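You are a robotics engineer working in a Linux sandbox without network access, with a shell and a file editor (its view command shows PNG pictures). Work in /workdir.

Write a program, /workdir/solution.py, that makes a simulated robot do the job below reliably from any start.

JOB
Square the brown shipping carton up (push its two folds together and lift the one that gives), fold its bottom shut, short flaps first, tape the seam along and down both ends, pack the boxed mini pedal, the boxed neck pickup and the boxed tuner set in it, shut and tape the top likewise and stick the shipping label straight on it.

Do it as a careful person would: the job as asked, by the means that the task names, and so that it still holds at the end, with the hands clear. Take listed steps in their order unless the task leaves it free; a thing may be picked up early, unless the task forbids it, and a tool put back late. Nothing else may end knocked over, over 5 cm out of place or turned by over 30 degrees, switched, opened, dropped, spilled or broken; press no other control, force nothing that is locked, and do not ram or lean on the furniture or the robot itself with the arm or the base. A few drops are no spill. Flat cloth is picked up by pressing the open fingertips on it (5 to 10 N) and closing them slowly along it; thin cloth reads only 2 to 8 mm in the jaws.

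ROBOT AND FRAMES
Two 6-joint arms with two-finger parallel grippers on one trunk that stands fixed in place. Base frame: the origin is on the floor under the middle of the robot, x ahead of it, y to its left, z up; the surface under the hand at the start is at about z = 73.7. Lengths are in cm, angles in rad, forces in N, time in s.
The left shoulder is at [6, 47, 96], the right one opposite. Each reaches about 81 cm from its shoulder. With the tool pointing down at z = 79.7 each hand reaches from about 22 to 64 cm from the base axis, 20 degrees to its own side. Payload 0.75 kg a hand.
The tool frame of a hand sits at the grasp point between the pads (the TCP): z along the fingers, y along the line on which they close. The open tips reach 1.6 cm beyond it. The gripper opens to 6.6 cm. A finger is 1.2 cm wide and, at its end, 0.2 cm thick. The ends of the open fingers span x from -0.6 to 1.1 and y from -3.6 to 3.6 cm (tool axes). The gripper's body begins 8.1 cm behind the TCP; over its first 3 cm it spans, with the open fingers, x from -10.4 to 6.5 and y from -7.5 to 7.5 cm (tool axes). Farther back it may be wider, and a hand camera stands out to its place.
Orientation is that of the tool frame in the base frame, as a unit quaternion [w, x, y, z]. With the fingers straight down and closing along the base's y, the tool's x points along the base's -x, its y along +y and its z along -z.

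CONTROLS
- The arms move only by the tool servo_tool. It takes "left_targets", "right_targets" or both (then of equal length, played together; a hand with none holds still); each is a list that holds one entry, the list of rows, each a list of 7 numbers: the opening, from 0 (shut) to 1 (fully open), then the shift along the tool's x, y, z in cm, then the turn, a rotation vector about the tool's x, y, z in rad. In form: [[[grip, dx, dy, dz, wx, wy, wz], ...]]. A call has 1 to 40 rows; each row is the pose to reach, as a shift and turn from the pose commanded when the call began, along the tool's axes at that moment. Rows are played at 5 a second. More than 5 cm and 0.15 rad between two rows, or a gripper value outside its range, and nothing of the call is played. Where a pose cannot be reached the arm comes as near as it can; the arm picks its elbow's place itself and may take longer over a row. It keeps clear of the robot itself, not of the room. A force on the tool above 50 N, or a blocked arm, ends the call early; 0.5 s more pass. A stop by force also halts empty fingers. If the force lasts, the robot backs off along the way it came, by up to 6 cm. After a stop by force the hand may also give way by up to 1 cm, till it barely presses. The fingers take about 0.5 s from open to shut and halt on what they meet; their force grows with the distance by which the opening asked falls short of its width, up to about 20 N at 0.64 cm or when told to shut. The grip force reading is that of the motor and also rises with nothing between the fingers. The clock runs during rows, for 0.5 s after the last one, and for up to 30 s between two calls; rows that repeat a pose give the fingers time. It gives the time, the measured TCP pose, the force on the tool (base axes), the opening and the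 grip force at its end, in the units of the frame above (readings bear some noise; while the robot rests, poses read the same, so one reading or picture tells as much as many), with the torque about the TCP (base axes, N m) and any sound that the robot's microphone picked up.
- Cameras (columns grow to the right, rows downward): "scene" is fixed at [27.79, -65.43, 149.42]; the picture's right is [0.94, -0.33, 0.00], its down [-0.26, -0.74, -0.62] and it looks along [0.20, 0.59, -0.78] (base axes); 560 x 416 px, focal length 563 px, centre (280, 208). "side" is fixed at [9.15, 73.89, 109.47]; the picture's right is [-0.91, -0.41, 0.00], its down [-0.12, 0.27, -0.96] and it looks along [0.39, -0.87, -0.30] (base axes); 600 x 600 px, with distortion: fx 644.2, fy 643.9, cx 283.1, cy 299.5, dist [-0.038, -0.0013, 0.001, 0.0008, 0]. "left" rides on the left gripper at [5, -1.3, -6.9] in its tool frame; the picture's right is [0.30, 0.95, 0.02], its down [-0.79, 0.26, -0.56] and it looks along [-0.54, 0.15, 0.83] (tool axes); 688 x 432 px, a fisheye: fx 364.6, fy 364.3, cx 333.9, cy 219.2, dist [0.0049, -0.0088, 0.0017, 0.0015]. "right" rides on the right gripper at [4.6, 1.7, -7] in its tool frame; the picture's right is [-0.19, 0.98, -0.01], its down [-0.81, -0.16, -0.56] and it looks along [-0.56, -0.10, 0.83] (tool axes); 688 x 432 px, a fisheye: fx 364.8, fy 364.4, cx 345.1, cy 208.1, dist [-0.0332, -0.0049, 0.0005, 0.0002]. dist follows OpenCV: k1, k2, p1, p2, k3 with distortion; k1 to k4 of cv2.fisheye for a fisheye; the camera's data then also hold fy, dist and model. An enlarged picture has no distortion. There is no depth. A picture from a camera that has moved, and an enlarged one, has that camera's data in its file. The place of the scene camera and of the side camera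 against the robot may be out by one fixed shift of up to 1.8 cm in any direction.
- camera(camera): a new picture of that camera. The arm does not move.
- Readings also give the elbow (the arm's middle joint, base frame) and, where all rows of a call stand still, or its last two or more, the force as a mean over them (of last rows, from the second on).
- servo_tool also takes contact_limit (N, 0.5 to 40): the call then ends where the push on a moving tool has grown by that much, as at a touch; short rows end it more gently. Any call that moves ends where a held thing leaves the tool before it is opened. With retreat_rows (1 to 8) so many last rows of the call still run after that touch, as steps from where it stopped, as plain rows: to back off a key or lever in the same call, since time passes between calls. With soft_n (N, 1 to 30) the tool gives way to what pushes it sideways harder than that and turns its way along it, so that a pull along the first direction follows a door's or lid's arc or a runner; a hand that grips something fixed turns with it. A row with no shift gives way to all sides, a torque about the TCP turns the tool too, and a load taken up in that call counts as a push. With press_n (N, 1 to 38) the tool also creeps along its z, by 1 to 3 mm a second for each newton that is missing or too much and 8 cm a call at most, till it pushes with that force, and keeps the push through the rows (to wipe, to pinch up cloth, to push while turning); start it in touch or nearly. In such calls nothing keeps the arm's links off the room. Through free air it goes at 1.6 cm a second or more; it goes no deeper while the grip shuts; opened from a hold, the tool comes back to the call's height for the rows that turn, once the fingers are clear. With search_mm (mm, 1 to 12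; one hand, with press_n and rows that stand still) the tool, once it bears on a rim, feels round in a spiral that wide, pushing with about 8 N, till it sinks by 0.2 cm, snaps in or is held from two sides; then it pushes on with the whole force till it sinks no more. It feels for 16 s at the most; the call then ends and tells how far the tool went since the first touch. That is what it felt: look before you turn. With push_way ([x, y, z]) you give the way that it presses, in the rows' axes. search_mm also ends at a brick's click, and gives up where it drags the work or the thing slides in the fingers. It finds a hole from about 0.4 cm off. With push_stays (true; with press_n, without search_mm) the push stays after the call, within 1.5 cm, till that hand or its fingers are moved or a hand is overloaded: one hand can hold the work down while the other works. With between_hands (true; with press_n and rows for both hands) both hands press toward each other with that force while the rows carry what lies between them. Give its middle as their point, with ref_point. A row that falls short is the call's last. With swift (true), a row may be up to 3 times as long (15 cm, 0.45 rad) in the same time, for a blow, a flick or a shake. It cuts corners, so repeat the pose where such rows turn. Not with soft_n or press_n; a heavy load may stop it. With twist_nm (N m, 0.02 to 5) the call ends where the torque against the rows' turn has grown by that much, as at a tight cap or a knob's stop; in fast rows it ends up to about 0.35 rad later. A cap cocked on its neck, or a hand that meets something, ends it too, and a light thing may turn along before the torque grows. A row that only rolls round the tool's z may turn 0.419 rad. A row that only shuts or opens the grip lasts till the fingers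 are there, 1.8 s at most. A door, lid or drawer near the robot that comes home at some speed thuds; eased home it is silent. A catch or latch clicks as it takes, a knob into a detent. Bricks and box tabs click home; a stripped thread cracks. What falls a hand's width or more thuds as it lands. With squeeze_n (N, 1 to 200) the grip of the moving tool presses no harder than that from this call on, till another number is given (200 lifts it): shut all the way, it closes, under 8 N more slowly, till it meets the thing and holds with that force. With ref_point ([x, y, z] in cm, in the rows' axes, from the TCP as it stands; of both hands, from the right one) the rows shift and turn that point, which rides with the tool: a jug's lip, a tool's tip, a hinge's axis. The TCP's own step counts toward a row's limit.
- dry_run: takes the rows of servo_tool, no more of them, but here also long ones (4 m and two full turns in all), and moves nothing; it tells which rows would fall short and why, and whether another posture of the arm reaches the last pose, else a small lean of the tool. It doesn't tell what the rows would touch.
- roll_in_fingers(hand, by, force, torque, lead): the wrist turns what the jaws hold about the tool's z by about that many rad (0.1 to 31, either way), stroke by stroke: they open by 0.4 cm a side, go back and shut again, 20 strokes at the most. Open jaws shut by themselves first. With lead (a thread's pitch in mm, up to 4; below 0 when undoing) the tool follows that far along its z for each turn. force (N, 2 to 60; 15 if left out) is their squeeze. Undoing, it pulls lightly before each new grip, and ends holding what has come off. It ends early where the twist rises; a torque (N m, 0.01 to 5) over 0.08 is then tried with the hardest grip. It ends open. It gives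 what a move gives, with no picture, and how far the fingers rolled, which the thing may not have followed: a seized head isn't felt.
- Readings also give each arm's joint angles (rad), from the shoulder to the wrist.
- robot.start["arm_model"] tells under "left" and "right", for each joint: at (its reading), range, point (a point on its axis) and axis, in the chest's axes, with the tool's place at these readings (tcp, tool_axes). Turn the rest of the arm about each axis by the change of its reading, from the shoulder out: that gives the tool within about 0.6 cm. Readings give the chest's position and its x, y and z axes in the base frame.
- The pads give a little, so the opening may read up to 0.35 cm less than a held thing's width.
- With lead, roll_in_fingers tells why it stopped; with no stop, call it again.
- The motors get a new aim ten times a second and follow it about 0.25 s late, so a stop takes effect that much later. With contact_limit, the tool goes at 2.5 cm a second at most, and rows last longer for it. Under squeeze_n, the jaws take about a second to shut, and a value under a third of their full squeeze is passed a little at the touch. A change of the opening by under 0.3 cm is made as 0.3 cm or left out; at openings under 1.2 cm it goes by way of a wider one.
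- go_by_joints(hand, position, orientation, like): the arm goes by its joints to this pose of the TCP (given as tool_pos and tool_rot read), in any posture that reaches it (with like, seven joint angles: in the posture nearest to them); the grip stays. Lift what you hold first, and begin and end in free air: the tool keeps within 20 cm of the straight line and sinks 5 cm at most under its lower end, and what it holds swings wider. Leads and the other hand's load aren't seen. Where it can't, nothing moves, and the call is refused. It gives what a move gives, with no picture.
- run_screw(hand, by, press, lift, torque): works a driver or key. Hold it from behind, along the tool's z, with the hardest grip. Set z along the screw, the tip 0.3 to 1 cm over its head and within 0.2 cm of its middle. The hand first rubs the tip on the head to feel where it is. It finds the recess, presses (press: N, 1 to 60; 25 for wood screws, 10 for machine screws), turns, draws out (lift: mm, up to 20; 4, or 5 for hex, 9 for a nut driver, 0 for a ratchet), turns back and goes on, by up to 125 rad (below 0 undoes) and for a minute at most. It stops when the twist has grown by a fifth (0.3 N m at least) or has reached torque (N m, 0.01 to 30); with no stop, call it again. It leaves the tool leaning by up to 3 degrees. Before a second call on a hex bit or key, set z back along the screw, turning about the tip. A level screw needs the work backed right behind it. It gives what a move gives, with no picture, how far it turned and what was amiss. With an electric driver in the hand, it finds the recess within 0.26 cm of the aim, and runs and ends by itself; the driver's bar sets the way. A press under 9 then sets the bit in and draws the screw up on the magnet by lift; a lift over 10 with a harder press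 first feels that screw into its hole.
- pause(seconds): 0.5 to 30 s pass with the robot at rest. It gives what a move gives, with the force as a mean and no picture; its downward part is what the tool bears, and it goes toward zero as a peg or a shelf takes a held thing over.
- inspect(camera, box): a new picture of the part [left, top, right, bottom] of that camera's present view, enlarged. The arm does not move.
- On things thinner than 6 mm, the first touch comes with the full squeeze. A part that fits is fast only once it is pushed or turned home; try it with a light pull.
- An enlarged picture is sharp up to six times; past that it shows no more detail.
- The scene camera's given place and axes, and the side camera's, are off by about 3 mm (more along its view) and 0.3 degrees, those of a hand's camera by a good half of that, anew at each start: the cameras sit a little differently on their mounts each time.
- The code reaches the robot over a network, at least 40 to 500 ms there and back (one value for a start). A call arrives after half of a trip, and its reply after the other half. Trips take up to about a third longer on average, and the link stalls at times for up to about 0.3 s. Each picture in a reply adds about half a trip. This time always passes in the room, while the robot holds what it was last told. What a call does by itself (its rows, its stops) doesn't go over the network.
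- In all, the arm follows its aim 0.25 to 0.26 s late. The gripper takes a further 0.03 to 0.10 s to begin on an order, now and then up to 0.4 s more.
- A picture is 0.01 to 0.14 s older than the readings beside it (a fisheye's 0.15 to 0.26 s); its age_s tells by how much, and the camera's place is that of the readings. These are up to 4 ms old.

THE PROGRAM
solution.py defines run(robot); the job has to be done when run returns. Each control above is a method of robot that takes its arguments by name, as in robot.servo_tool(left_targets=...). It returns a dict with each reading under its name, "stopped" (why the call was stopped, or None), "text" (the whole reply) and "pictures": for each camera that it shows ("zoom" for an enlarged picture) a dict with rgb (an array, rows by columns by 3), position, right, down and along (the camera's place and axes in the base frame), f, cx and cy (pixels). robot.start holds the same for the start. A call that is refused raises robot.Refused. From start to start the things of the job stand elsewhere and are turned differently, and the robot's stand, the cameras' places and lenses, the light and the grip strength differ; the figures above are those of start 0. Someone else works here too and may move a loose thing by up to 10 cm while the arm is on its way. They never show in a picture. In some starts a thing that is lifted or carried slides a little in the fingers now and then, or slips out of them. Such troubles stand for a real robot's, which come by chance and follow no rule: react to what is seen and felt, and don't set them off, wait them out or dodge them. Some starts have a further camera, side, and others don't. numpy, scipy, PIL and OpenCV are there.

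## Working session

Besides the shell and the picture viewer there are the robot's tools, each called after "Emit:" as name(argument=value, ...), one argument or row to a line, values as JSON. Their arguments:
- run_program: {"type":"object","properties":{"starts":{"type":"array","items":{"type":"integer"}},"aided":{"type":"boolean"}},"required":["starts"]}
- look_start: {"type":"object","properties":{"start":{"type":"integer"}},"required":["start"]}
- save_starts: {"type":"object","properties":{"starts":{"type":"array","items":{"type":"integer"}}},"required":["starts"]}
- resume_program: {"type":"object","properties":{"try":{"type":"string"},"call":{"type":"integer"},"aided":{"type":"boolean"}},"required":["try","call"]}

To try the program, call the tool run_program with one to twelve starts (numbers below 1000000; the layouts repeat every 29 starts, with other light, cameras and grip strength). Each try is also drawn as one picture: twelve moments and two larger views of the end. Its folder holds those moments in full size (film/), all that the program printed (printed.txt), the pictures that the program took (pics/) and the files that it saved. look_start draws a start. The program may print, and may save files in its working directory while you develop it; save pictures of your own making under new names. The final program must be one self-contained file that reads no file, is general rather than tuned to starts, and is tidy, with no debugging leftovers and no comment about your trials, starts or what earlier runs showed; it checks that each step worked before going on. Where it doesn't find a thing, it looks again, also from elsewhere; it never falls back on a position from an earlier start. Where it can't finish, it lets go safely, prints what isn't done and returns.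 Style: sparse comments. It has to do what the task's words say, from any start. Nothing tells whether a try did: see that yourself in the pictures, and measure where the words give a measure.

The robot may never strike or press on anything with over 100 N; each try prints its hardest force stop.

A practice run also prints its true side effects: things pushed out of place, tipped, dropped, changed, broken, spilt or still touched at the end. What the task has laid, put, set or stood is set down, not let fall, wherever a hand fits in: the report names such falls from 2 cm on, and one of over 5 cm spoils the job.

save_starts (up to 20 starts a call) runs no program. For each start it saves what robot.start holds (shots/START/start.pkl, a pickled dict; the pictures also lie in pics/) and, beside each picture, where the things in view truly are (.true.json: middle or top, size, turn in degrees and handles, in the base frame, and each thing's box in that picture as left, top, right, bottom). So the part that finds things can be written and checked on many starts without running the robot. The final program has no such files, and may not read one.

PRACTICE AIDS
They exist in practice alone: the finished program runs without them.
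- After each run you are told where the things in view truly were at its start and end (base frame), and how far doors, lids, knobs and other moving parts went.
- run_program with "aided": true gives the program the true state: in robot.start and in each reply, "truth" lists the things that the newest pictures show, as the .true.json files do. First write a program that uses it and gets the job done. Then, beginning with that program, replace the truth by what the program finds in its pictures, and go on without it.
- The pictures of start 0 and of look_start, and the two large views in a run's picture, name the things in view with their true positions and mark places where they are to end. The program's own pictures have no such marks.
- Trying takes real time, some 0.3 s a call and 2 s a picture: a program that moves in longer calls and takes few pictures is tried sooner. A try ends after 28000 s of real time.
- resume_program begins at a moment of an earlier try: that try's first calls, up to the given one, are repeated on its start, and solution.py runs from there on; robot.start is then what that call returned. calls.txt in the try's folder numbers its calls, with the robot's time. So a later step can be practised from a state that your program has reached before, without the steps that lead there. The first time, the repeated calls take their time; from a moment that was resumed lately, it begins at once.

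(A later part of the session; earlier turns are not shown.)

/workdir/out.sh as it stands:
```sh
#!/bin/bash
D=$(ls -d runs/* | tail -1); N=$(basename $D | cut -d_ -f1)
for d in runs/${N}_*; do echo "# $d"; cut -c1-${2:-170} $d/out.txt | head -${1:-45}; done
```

```bash
cd /workdir && ./out.sh 50 600; cp runs/074*/z.png m.png
```

```text
# runs/074_start14
526 [-3.13 -0.02  8.27] [ 0.22  0.19 -0.26] [0.08 0.01 0.08] 0.01 [ 0.51 -0.05  6.  ] -22.0 33 [87.7, 93.3] 
== mark over 526 t 1022.5
529 [-3.06 -0.01  4.54] [ 0.15  0.2  -0.03] [0.08 0.01 0.08] 0.01 [ 0.6  -0.01  2.6 ] -24.0 30 [84.5, 89.7] 
532 [-4.09  0.02  1.38] [ 0.07  0.21 -0.17] [0.08 0.01 0.08] 0.01 [0.16 0.03 1.1 ] -23.0 7 [84.5, 86.8] 
536 [-4.08  0.07  1.07] [0.04 0.17 0.12] [-0.07  0.09 -0.11] 0.01 [0.16 0.03 0.9 ] -24.0 3 [84.4, 86.4] 
540 [-7.92  0.33  1.73] [-0.11 -0.05  0.26] [ 0.03  0.04 -0.05] 1.31 [-0.07  0.04  0.  ] -24.0 1 [84.4, 84.6] 
543 [-13.89   0.18   4.91] [-0.07  0.11  0.09] [ 0.03  0.04 -0.05] 6.6 [-0.07  0.04  0.  ] -24.0 1 [84.4, 84.6] 
546 [-13.9    0.22   4.97] [-0.08  0.06  0.03] [-1.78  1.36 -0.04] 6.6 [-0.07  0.04  0.  ] -24.0 0 [84.4, 84.6] 
550 [-13.9    0.22   4.97] [-0.08  0.06  0.03] [ 0.01 -0.03  0.33] 6.6 [-0.51  0.08  0.  ] -23.0 0 [84.4, 84.6] 
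== mark stuck 550 t 1049.8
```

View /workdir/m.png

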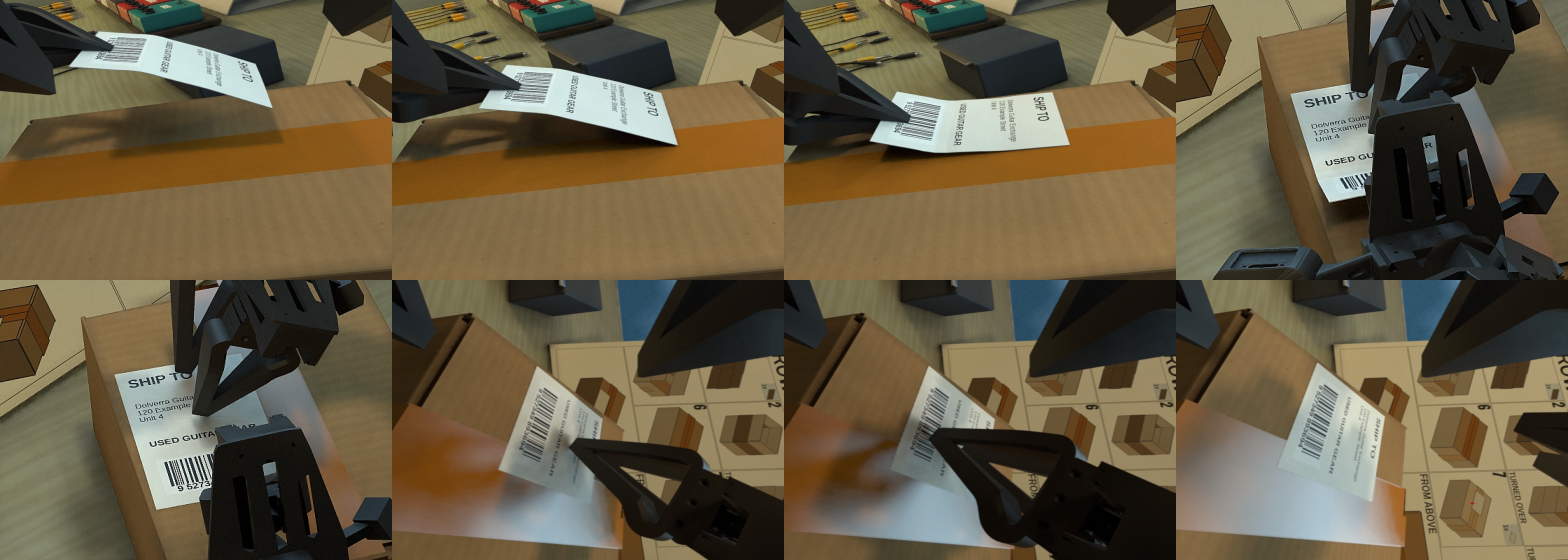

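```bash
cd /workdir && ls && wc -l src/*.py dev/*.py && cat src/a_math.py src/b_robot.py src/c_view.py
```

```text
dev
last.sh
m.png
m1.png
mk.py
out.sh
out.txt
pics
runs
shots
show.py
solution.py
src
start0
tail.sh
   81 src/a_math.py
  255 src/b_robot.py
  136 src/c_view.py
  481 src/e_job.py
   24 dev/base0.py
   39 dev/cam0.py
   17 dev/e.py
   11 dev/e_pack.py
    4 dev/env.py
  123 dev/hook.py
   11 dev/k1.py
   29 dev/k2.py
   19 dev/k3.py
   25 dev/k4.py
   20 dev/k5.py
   16 dev/k6.py
    6 dev/k7.py
   14 dev/k8.py
   16 dev/kp.py
   25 dev/lay.py
  162 dev/lib1.py
   15 dev/mont.py
   15 dev/mosaic.py
   13 dev/rect.py
   10 dev/sub.py
 1567 total
"""Erects, tapes, packs, seals and labels a shipping carton. Lengths in cm, angles in rad, forces in N."""
from collections import namedtuple

import cv2
import numpy as np
from scipy.optimize import least_squares
from scipy.spatial.transform import Rotation

PI = np.pi
rad = np.radians


def vec(*values):
    return np.array(values, float)


def norm(v):
    return np.linalg.norm(v, axis=-1)


def unit(v):
    return v / (norm(v)[..., None] + 1e-12)


def wrap(angle, period=2 * PI):
    return (angle + period / 2) % period - period / 2


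def rot(w):
    return Rotation.from_rotvec(w).as_matrix()


def rotvec(R):
    return Rotation.from_matrix(R).as_rotvec()


def Rx(a):
    c, s = np.cos(a), np.sin(a)
    return np.array([[1, 0, 0], [0, c, -s], [0, s, c]])


def Ry(a):
    c, s = np.cos(a), np.sin(a)
    return np.array([[c, 0, s], [0, 1, 0], [-s, 0, c]])


def Rz(a):
    c, s = np.cos(a), np.sin(a)
    return np.array([[c, -s, 0], [s, c, 0], [0, 0, 1]])


X, Y, UP = np.eye(3)
DOWN = np.diag([-1.0, 1.0, -1.0])
TIP = vec(0, 0, 1.6)
NO_PUSH = np.zeros(3)


class Failed(Exception):
    """A step could not be done."""


class Frame(namedtuple("Frame", "p R")):
    def at(self, *local):
        return self.p + self.R @ vec(*local)

    def world(self, points):
        return self.p + points @ self.R.T

    def local(self, points):
        return (points - self.p) @ self.R

    @property
    def yaw(self):
        return np.arctan2(self.R[1, 0], self.R[0, 0])


def pointing(azimuth, tilt, roll=0.0):
    """A tool that points down, raised by tilt toward the azimuth and rolled about its fingers."""
    return Rz(azimuth) @ Ry(-tilt) @ DOWN @ Rz(roll)


# ---------------------------------------------------------------- arms

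Goal = namedtuple("Goal", "p R grip push", defaults=(None,) * 4)


def tip_at(p, R, grip=None, push=NO_PUSH, tip=TIP):
    return Goal(p - R @ tip, R, grip, push)


def gaze(target, azimuth, tilt, distance):
    """A goal from which the hand's camera sees the target past the open fingers."""
    R = pointing(azimuth, tilt - 0.35)
    return Goal(target - R @ (vec(4.8, 0, -7) + distance * Ry(-0.35) @ UP), R, 1.0, NO_PUSH)


class Arm:
    """Kinematics of one arm, with its calibration and a model of its soft joints."""

    LOW = vec(-3.054, -1.815, 0.035, -3.054, -1.832, -3.054) + 0.02
    HIGH = vec(3.054, 1.221, 3.106, 3.054, 2.199, 3.054) - 0.02
    UPPER, FORE, HAND = vec(5.955, 0, 30), 30.0, 20.0
    FLANGE = Ry(PI / 2)
    FRICTION = vec(1.7, 11.0, 7.5, 4.0, 4.0, 3.0) * 1e-3
    COMPLIANCE = vec(16.0, 4.2, 3.8, 8.5, 6.0, 80.0) * 1e-5
    SAG = np.array([[0, 0, 0], [49.7, 33.2, -2.5], [0, 29.6, 14.7], [0, 0, 33], [0, 0, 16], [0, 0, 0]]) * 1e-5

    def __init__(self, name):
        self.name = name
        self.side = 1 if name == "left" else -1
        self.shoulder = vec(6, 47 * self.side, 96)
        self.offset, self.shift, self.mount = np.zeros(6), np.zeros(3), np.zeros(6)
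        self.way, self.bias = np.zeros(6), np.zeros(6)
        self.grip, self.push = 1.0, NO_PUSH
        self.weight, self.balance, self.contact = 0.0, np.zeros(3), TIP

    def links(self, q):
        """Joint axes, a point on each axis, and the tool pose of the uncalibrated arm."""
        upper = Rz(q[0]) @ Ry(q[1])
        fore = upper @ Ry(q[2] - PI / 2)
        rolled = fore @ Rx(q[3])
        hand = rolled @ Ry(q[4])
        elbow = self.shoulder + upper @ self.UPPER
        wrist = elbow + self.FORE * fore[:, 0]
        axes = np.array([UP, upper[:, 1], upper[:, 1], fore[:, 0], rolled[:, 1], hand[:, 0]])
        points = np.array([self.shoulder, self.shoulder, elbow, wrist, wrist, wrist])
        return axes, points, wrist + self.HAND * hand[:, 0], hand @ Rx(q[5]) @ self.FLANGE

    def pose(self, q):
        p, R = self.links(q)[2:]
        return p + self.shift, R

    def solve(self, p, R, bend=1):
        """Joint angles for a true tool pose; bend is the sign of the wrist's pitch joint."""
        w = p - self.shift - self.HAND * R[:, 2] - self.shoulder
        upper, crank = norm(self.UPPER), np.arctan2(self.UPPER[0], self.UPPER[2])
        d = min(norm(w), upper + self.FORE - 0.1)
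        q1 = np.arctan2(w[1], w[0])
        q2 = np.arctan2(norm(w[:2]), w[2]) - crank - np.arccos((upper**2 + d**2 - self.FORE**2) / (2 * upper * d))
        q3 = PI + crank - np.arccos((upper**2 + self.FORE**2 - d**2) / (2 * upper * self.FORE))
        W = (Rz(q1) @ Ry(q2 + q3 - PI / 2)).T @ R @ self.FLANGE.T
        return vec(q1, q2, q3, np.arctan2(bend * W[1, 0], -bend * W[2, 0]),
                   bend * np.arccos(np.clip(W[0, 0], -1, 1)), np.arctan2(bend * W[0, 1], bend * W[0, 2]))

    def limited(self, q):
        return np.clip(q, self.LOW + self.offset, self.HIGH + self.offset)

    def shortfall(self, p, R, bend=1):
        got_p, got_R = self.pose(self.limited(self.solve(p, R, bend)))
        return norm(got_p - p) + self.HAND * norm(rotvec(got_R.T @ R))

    def ease(self, goal, rise=0.0):
        """How far the joints stay from their ends and from a straight wrist, at a goal and above it."""
        places = goal.p + np.linspace(0, rise, 4)[:, None] * UP
        q = np.array([self.solve(p, goal.R) for p in places])
        slack = (59.5 - norm(places - self.HAND * goal.R[:, 2] - self.shoulder)) / 10
        return min((q - self.LOW).min(), (self.HIGH - q).min(), q[:, 4].min() - 0.1, slack.min())

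    def bearing(self, p):
        return np.arctan2(*(p - self.shoulder)[1::-1])

    def upright(self, p):
        """The most upright tool whose tips reach a point with ease."""
        tools = [pointing(self.bearing(p), tilt) for tilt in np.arange(0, 1.3, 0.02)]
        return next((R for R in tools if norm(p - 21.6 * R[:, 2] - self.shoulder) < 57), tools[-1])

    def read(self, reply):
        mirror = vec(-self.side, 1, 1, -self.side, 1, -self.side)
        self.reading = np.delete(reply[self.name + "_joint angles"], 2) * mirror
        self.force = vec(*reply[self.name + "_contact_force"])
        self.gap = reply[self.name + "_finger_gap"]

    def adopt(self):
        """Takes the place where the arm stands as its aim, as the controller does after a stop."""
        self.sent = self.links(self.reading)[2:]
        self.q = self.reading + self.offset
        self.way, self.push = np.zeros(6), np.zeros(3)

    def command(self, q, push):
        """The pose to send so that the joints, despite sag and friction, come to q and push as asked."""
        self.way = np.clip(self.way + (q - self.q) / 0.002, -1, 1)
        self.q, self.push = q, push
        axes, points, p, R = self.links(q)
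        levers = np.diff([points[1], points[2], points[3], p], axis=0)
        sag = (self.SAG * (axes @ np.cross(levers, UP).T)).sum(1)
        torque = (np.cross(axes, p + R @ self.contact - points) @ push
                  + np.cross(axes, p + R @ self.balance - points) @ UP * self.weight)
        aim = q - self.offset + self.bias + sag + self.FRICTION * self.way + self.COMPLIANCE * torque
        return self.links(np.clip(aim, self.LOW, self.HIGH))[2:]

    @property
    def bend(self):
        return 1 if self.q[4] >= 0 else -1

    @property
    def aim(self):
        return Goal(*self.pose(self.q), self.grip, self.push)

    @property
    def now(self):
        return Goal(*self.pose(self.reading + self.offset))

    @property
    def tip(self):
        return self.now.p + self.now.R @ TIP

    @property
    def lag(self):
        return self.aim.p - self.now.p

    def between(self, a, b, u, swing):
        """Joint angles a fraction u of the way from goal a to goal b."""
        if swing:
            qa, qb = self.solve(a.p, a.R, self.bend), self.solve(b.p, b.R, self.bend)
            R = self.pose(qa + u * (qb - qa))[1]
        else:
            R = a.R @ rot(u * rotvec(a.R.T @ b.R))
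        return self.limited(self.solve(a.p + u * (b.p - a.p), R, self.bend))

    def stride(self, qs):
        """The largest step of a joint path, as a share of what one row may do."""
        poses = [self.pose(q) for q in qs]
        turns = [norm(rotvec(a[1].T @ b[1])) for a, b in zip(poses, poses[1:])]
        return max(max(turns) / 0.125, np.abs(np.diff(qs, axis=0)).max() / 0.2)


class Body:
    """Moves both arms in the calibrated frame and takes pictures."""

    def __init__(self, robot):
        self.robot = robot
        self.left, self.right = self.arms = Arm("left"), Arm("right")
        self.scene_error = np.zeros(6)
        self.heard = ""
        self.note(robot.start)
        for arm in self.arms:
            arm.adopt()

    def note(self, reply):
        for arm in self.arms:
            arm.read(reply)
        self.heard += " ".join(line for line in reply.get("text", "").split("\n") if line.startswith("heard"))
        return not reply.get("stopped") and "out of reach" not in reply.get("text", "")

    def jump(self, arm, q):
        """Goes by the joints, through free air; this also puts the record of the arm's aim right."""
        before = arm.q
        p, R = arm.command(q, np.zeros(3))
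        x, y, z, w = Rotation.from_matrix(R).as_quat()
        like = np.insert((q - arm.offset) * vec(-arm.side, 1, 1, -arm.side, 1, -arm.side), 2, 0)
        try:
            done = self.note(self.robot.go_by_joints(hand=arm.name, position=p.tolist(),
                                                     orientation=vec(w, x, y, z).tolist(), like=like.tolist()))
        except self.robot.Refused:
            arm.q = before
            return False
        arm.sent = p, R
        if not done:
            arm.adopt()
        return done

    def sweep(self, arm, q):
        """Turns the joints evenly to q, which can take the wrist through its straight position."""
        steps = 2 + int(np.abs(q - arm.q).max() / 0.07)
        self.play({arm: [(step, arm.grip, NO_PUSH) for step in np.linspace(arm.q, q, steps)]})
        if np.abs(arm.reading + arm.offset - q).max() > 0.4 and not self.jump(arm, q):
            arm.adopt()
            raise Failed(f"the {arm.name} wrist would not turn")

    def play(self, paths, hold=0, **options):
        """Plays equally long lists of (joint angles, grip, push), one for each moving arm."""
        rows = {arm: [(*arm.sent, arm.grip)] for arm in paths}
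        for steps in zip(*paths.values()):
            ends = {arm: (rows[arm][-1], arm.command(q, push), grip) for arm, (q, grip, push) in zip(paths, steps)}
            parts = 1 + int(max(max(norm(b[0] - a[0]) / 4.9, norm(rotvec(a[1].T @ b[1])) / 0.148)
                                for a, b, _ in ends.values()))
            for arm, (a, b, grip) in ends.items():
                rows[arm] += [(a[0] + u * (b[0] - a[0]), a[1] @ rot(u * rotvec(a[1].T @ b[1])), grip)
                              for u in np.arange(1, parts + 1) / parts]
        rows = {arm: r[1:] + r[-1:] * hold for arm, r in rows.items()}
        for first in range(0, max(map(len, rows.values())), 40):
            targets = {}
            for arm, r in rows.items():
                p0, R0 = arm.sent
                chunk = r[first:first + 40]
                targets[arm.name + "_targets"] = [[np.r_[grip, (p - p0) @ R0, rotvec(R0.T @ R)].tolist()
                                                   for p, R, grip in chunk]]
                arm.sent, arm.grip = chunk[-1][:2], chunk[-1][2]
            if not self.note(self.robot.servo_tool(**targets, **options)):
                for arm in rows:
                    arm.adopt()
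                    self.jump(arm, arm.q)
                return False
        return True

    def move(self, routes, speed=15.0, swing=False, hold=0, **options):
        """Leads each arm through its goals in straight lines. With swing, the wrist turns by its joints."""
        routes = {arm: [r] if isinstance(r, Goal) else r for arm, r in routes.items()}
        here = {arm: arm.aim for arm in routes}
        paths = {arm: [] for arm in routes}
        for k in range(max(map(len, routes.values()))):
            there = {arm: Goal(*(old if new is None else new for old, new in zip(here[arm], r[min(k, len(r) - 1)])))
                     for arm, r in routes.items()}
            n = 1 + int(max(max(norm(there[a].p - here[a].p) * 5 / speed, norm(there[a].push - here[a].push) / 3)
                            for a in routes) - 1e-6)
            for _ in range(3):
                us = np.linspace(0, 1, n + 1)
                qs = {a: [a.between(here[a], there[a], u, swing) for u in us] for a in routes}
                excess = max(a.stride(qs[a]) for a in routes)
                if excess <= 1:
                    break
                n = min(int(n * excess) + 1, 80)
            for a in routes:
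                paths[a] += [(q, there[a].grip, here[a].push + u * (there[a].push - here[a].push))
                             for q, u in zip(qs[a][1:], us[1:])]
            here = there
        return self.play(paths, hold, **options)

    def travel(self, goals, height):
        """Takes each arm up to the height, across and down to its goal."""
        def above(goal):
            return goal._replace(p=vec(*goal.p[:2], max(goal.p[2], height)), push=NO_PUSH)

        low = {arm: above(arm.aim) for arm in goals if arm.aim.p[2] < height - 0.5}
        return ((not low or self.move(low))
                and self.move({arm: [above(goal), goal] for arm, goal in goals.items()}, 20.0, swing=True))

    def look(self, camera, box=None):
        """A calibrated picture from the scene camera or from an arm's camera."""
        name = getattr(camera, "name", camera)
        reply = self.robot.camera(camera=name) if box is None else self.robot.inspect(camera=name, box=box)
        view = View(reply["pictures"][name if box is None else "zoom"], None if camera == "scene" else camera)
        view.place(self.scene_error)
        return view


# ---------------------------------------------------------------- pictures and calibration

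class View:
    """One picture with the place and the lens of its camera."""

    def __init__(self, picture, arm):
        self.rgb, self.arm = picture["rgb"], arm
        u, _, vt = np.linalg.svd(np.array([picture["right"], picture["down"], picture["along"]], float).T)
        self.told = np.array(picture["position"], float), u @ vt
        self.focal = vec(picture["f"], picture.get("fy", picture["f"]))
        self.centre = vec(picture["cx"], picture["cy"]) - 0.5
        self.fisheye = np.array(picture["dist"], float) if picture.get("model") == "fisheye" else None
        if arm:
            self.reading = arm.reading.copy()

    def place(self, scene_error):
        p, R = self.told
        error = scene_error
        if self.arm:
            told_p, told_R = self.arm.links(self.reading)[2:]
            true_p, true_R = self.arm.pose(self.reading + self.arm.offset)
            p, R, error = true_p + true_R @ told_R.T @ (p - told_p), true_R @ told_R.T @ R, self.arm.mount
        self.p, self.R = p + R @ error[:3], R @ rot(error[3:])

    def stretch(self, angle):
        k, a2 = self.fisheye, angle * angle
        return 1 + a2 * (k[0] + a2 * (k[1] + a2 * (k[2] + a2 * k[3])))

    def project(self, points):
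        d = (points - self.p) @ self.R
        if self.fisheye is None:
            scale = 1 / np.maximum(d[..., 2], 1e-3)
        else:
            r = np.hypot(d[..., 0], d[..., 1]) + 1e-9
            angle = np.minimum(np.arctan2(r, d[..., 2]), 1.5)
            scale = angle * self.stretch(angle) / r
        return d[..., :2] * scale[..., None] * self.focal + self.centre

    def rays(self, pixels):
        xy = (pixels - self.centre) / self.focal
        r = norm(xy) + 1e-9
        angle = np.arctan(r)
        if self.fisheye is not None:
            for _ in range(10):
                angle = r / self.stretch(angle)
        return np.concatenate([xy * (np.sin(angle) / r)[..., None], np.cos(angle)[..., None]], -1) @ self.R.T

    def shows(self, pixels):
        height, width = self.rgb.shape[:2]
        inside = (pixels > 3).all(-1) & (pixels < [width - 4, height - 4]).all(-1)
        return inside if self.fisheye is None else inside & (norm(pixels - self.centre) < 340)

    def sample(self, points, image=None):
        """The picture's values at a grid of points in the room, and which of them it shows."""
        pixels = self.project(points).astype(np.float32)
        return cv2.remap(self.rgb if image is None else image, pixels, None, cv2.INTER_LINEAR), self.shows(pixels)


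def level_grid(xs, ys, z):
    x, y = np.meshgrid(xs, ys, indexing="ij")
    return np.stack([x, y, np.full_like(x, z)], -1)


def matched_rays(views, z):
    """Pairs of rays from different pictures to the same feature of the bench."""
    grid = level_grid(np.arange(18, 85, 0.1), np.arange(-70, 70, 0.1), z)
    sift, found = cv2.SIFT_create(1800, contrastThreshold=0.015), []
    for view in views:
        grey, shown = view.sample(grid, cv2.cvtColor(view.rgb, cv2.COLOR_RGB2GRAY))
        keys, codes = sift.detectAndCompute(grey, shown.astype(np.uint8))
        places = grid[0, 0] + 0.1 * np.array([(k.pt[1], k.pt[0], 0) for k in keys]).reshape(-1, 3)
        found.append((places, codes, unit(places - view.p) @ view.R))
    pairs = []
    for i, (places_i, codes_i, rays_i) in enumerate(found):
        for j, (places_j, codes_j, rays_j) in enumerate(found[:i]):
            if min(len(places_i), len(places_j)) < 10 or norm(views[i].p - views[j].p) < 4:
                continue
            good = [a for a, b in cv2.BFMatcher().knnMatch(codes_i, codes_j, 2)
                    if a.distance < 0.72 * b.distance and norm(places_i[a.queryIdx] - places_j[a.trainIdx]) < 12]
            if len(good) > 5:
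                pairs += [(i, j, rays_i[m.queryIdx], rays_j[m.trainIdx]) for m in good[::1 + len(good) // 80]]
    if len(pairs) < 200:
        raise Failed("the cameras could not be calibrated")
    return [np.array(column) for column in zip(*pairs)]


def calibrate(body, views, z):
    """Bundle adjustment: finds the arms' joint offsets and the cameras' true places."""
    first, second, rays_a, rays_b = matched_rays(views, z)
    arm_spread = [0.012, 0.008, 0.008, 0.05, 0.04, 0.04] + [0.8] * 3 + [0.12] * 3 + [0.002] * 3
    spread = np.r_[arm_spread * 2, [1.0] * 3, [0.004] * 3, ([0.04] * 3 + [0.002] * 3) * len(views)]

    def cameras(x):
        for arm, e in zip(body.arms, x[:30].reshape(2, 15)):
            arm.q = arm.q + e[:6] - arm.offset
            arm.offset, arm.shift, arm.mount = e[:6], e[6:9], e[9:]
        body.scene_error = x[30:36]
        for view, e in zip(views, x[36:].reshape(-1, 6)):
            view.place(body.scene_error)
            if view.arm:
                view.p, view.R = view.p + e[:3], rot(e[3:]) @ view.R
        return np.array([v.p for v in views]), np.array([v.R for v in views])

    def misses(a, b, base):
        return (np.cross(a, b) * base).sum(1) / np.hypot(norm(np.cross(a, base)), norm(np.cross(b, base))) / 0.002

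    def tool_errors():
        usual = [arm.solve(vec(40, 12 * arm.side, 85), DOWN) for arm in body.arms]
        return sum(arm.pose(q)[0] - arm.links(q - arm.offset)[2] for arm, q in zip(body.arms, usual)) / 0.2

    x, index = np.zeros(len(spread)), np.arange(len(first))[:, None]
    for turn in range(18):
        ps, Rs = cameras(x)
        anchor = tool_errors()
        chain, anchor_slope = np.eye(6 * len(views), len(x), 36), np.zeros((3, len(x)))
        chain[np.repeat([v.arm is None for v in views], 6)] = 0
        for k in range(36):
            moved_p, moved_R = cameras(x + 1e-5 * np.eye(len(x))[k])
            chain[:, k] = np.c_[moved_p - ps, rotvec(moved_R @ Rs.transpose(0, 2, 1))].ravel() / 1e-5
            anchor_slope[:, k] = (tool_errors() - anchor) / 1e-5
        a, b = np.einsum("nij,nj->ni", Rs[first], rays_a), np.einsum("nij,nj->ni", Rs[second], rays_b)
        base = ps[first] - ps[second]
        miss, slope = misses(a, b, base), np.zeros((len(a), len(views), 6))
        for k, e in enumerate(1e-5 * np.eye(3)):
            shifted = misses(a, b, base + e) - miss
            slope[index, np.c_[first, second], k] = np.c_[shifted, -shifted]
            slope[index, np.c_[first, second], k + 3] = np.c_[misses(a + np.cross(e, a), b, base) - miss,
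                                                              misses(a, b + np.cross(e, b), base) - miss]
        slope = slope.reshape(len(a), -1) @ chain / 1e-5
        weight = (1 + (miss / max(1.5, 30 * 0.7**turn))**2)**-2
        x = x - np.linalg.solve((slope.T * weight) @ slope + anchor_slope.T @ anchor_slope + np.diag(spread**-2.0),
                                slope.T @ (weight * miss) + anchor_slope.T @ anchor + x / spread**2)
    cameras(x)
    return np.mean(np.abs(miss) < 1.5)
```

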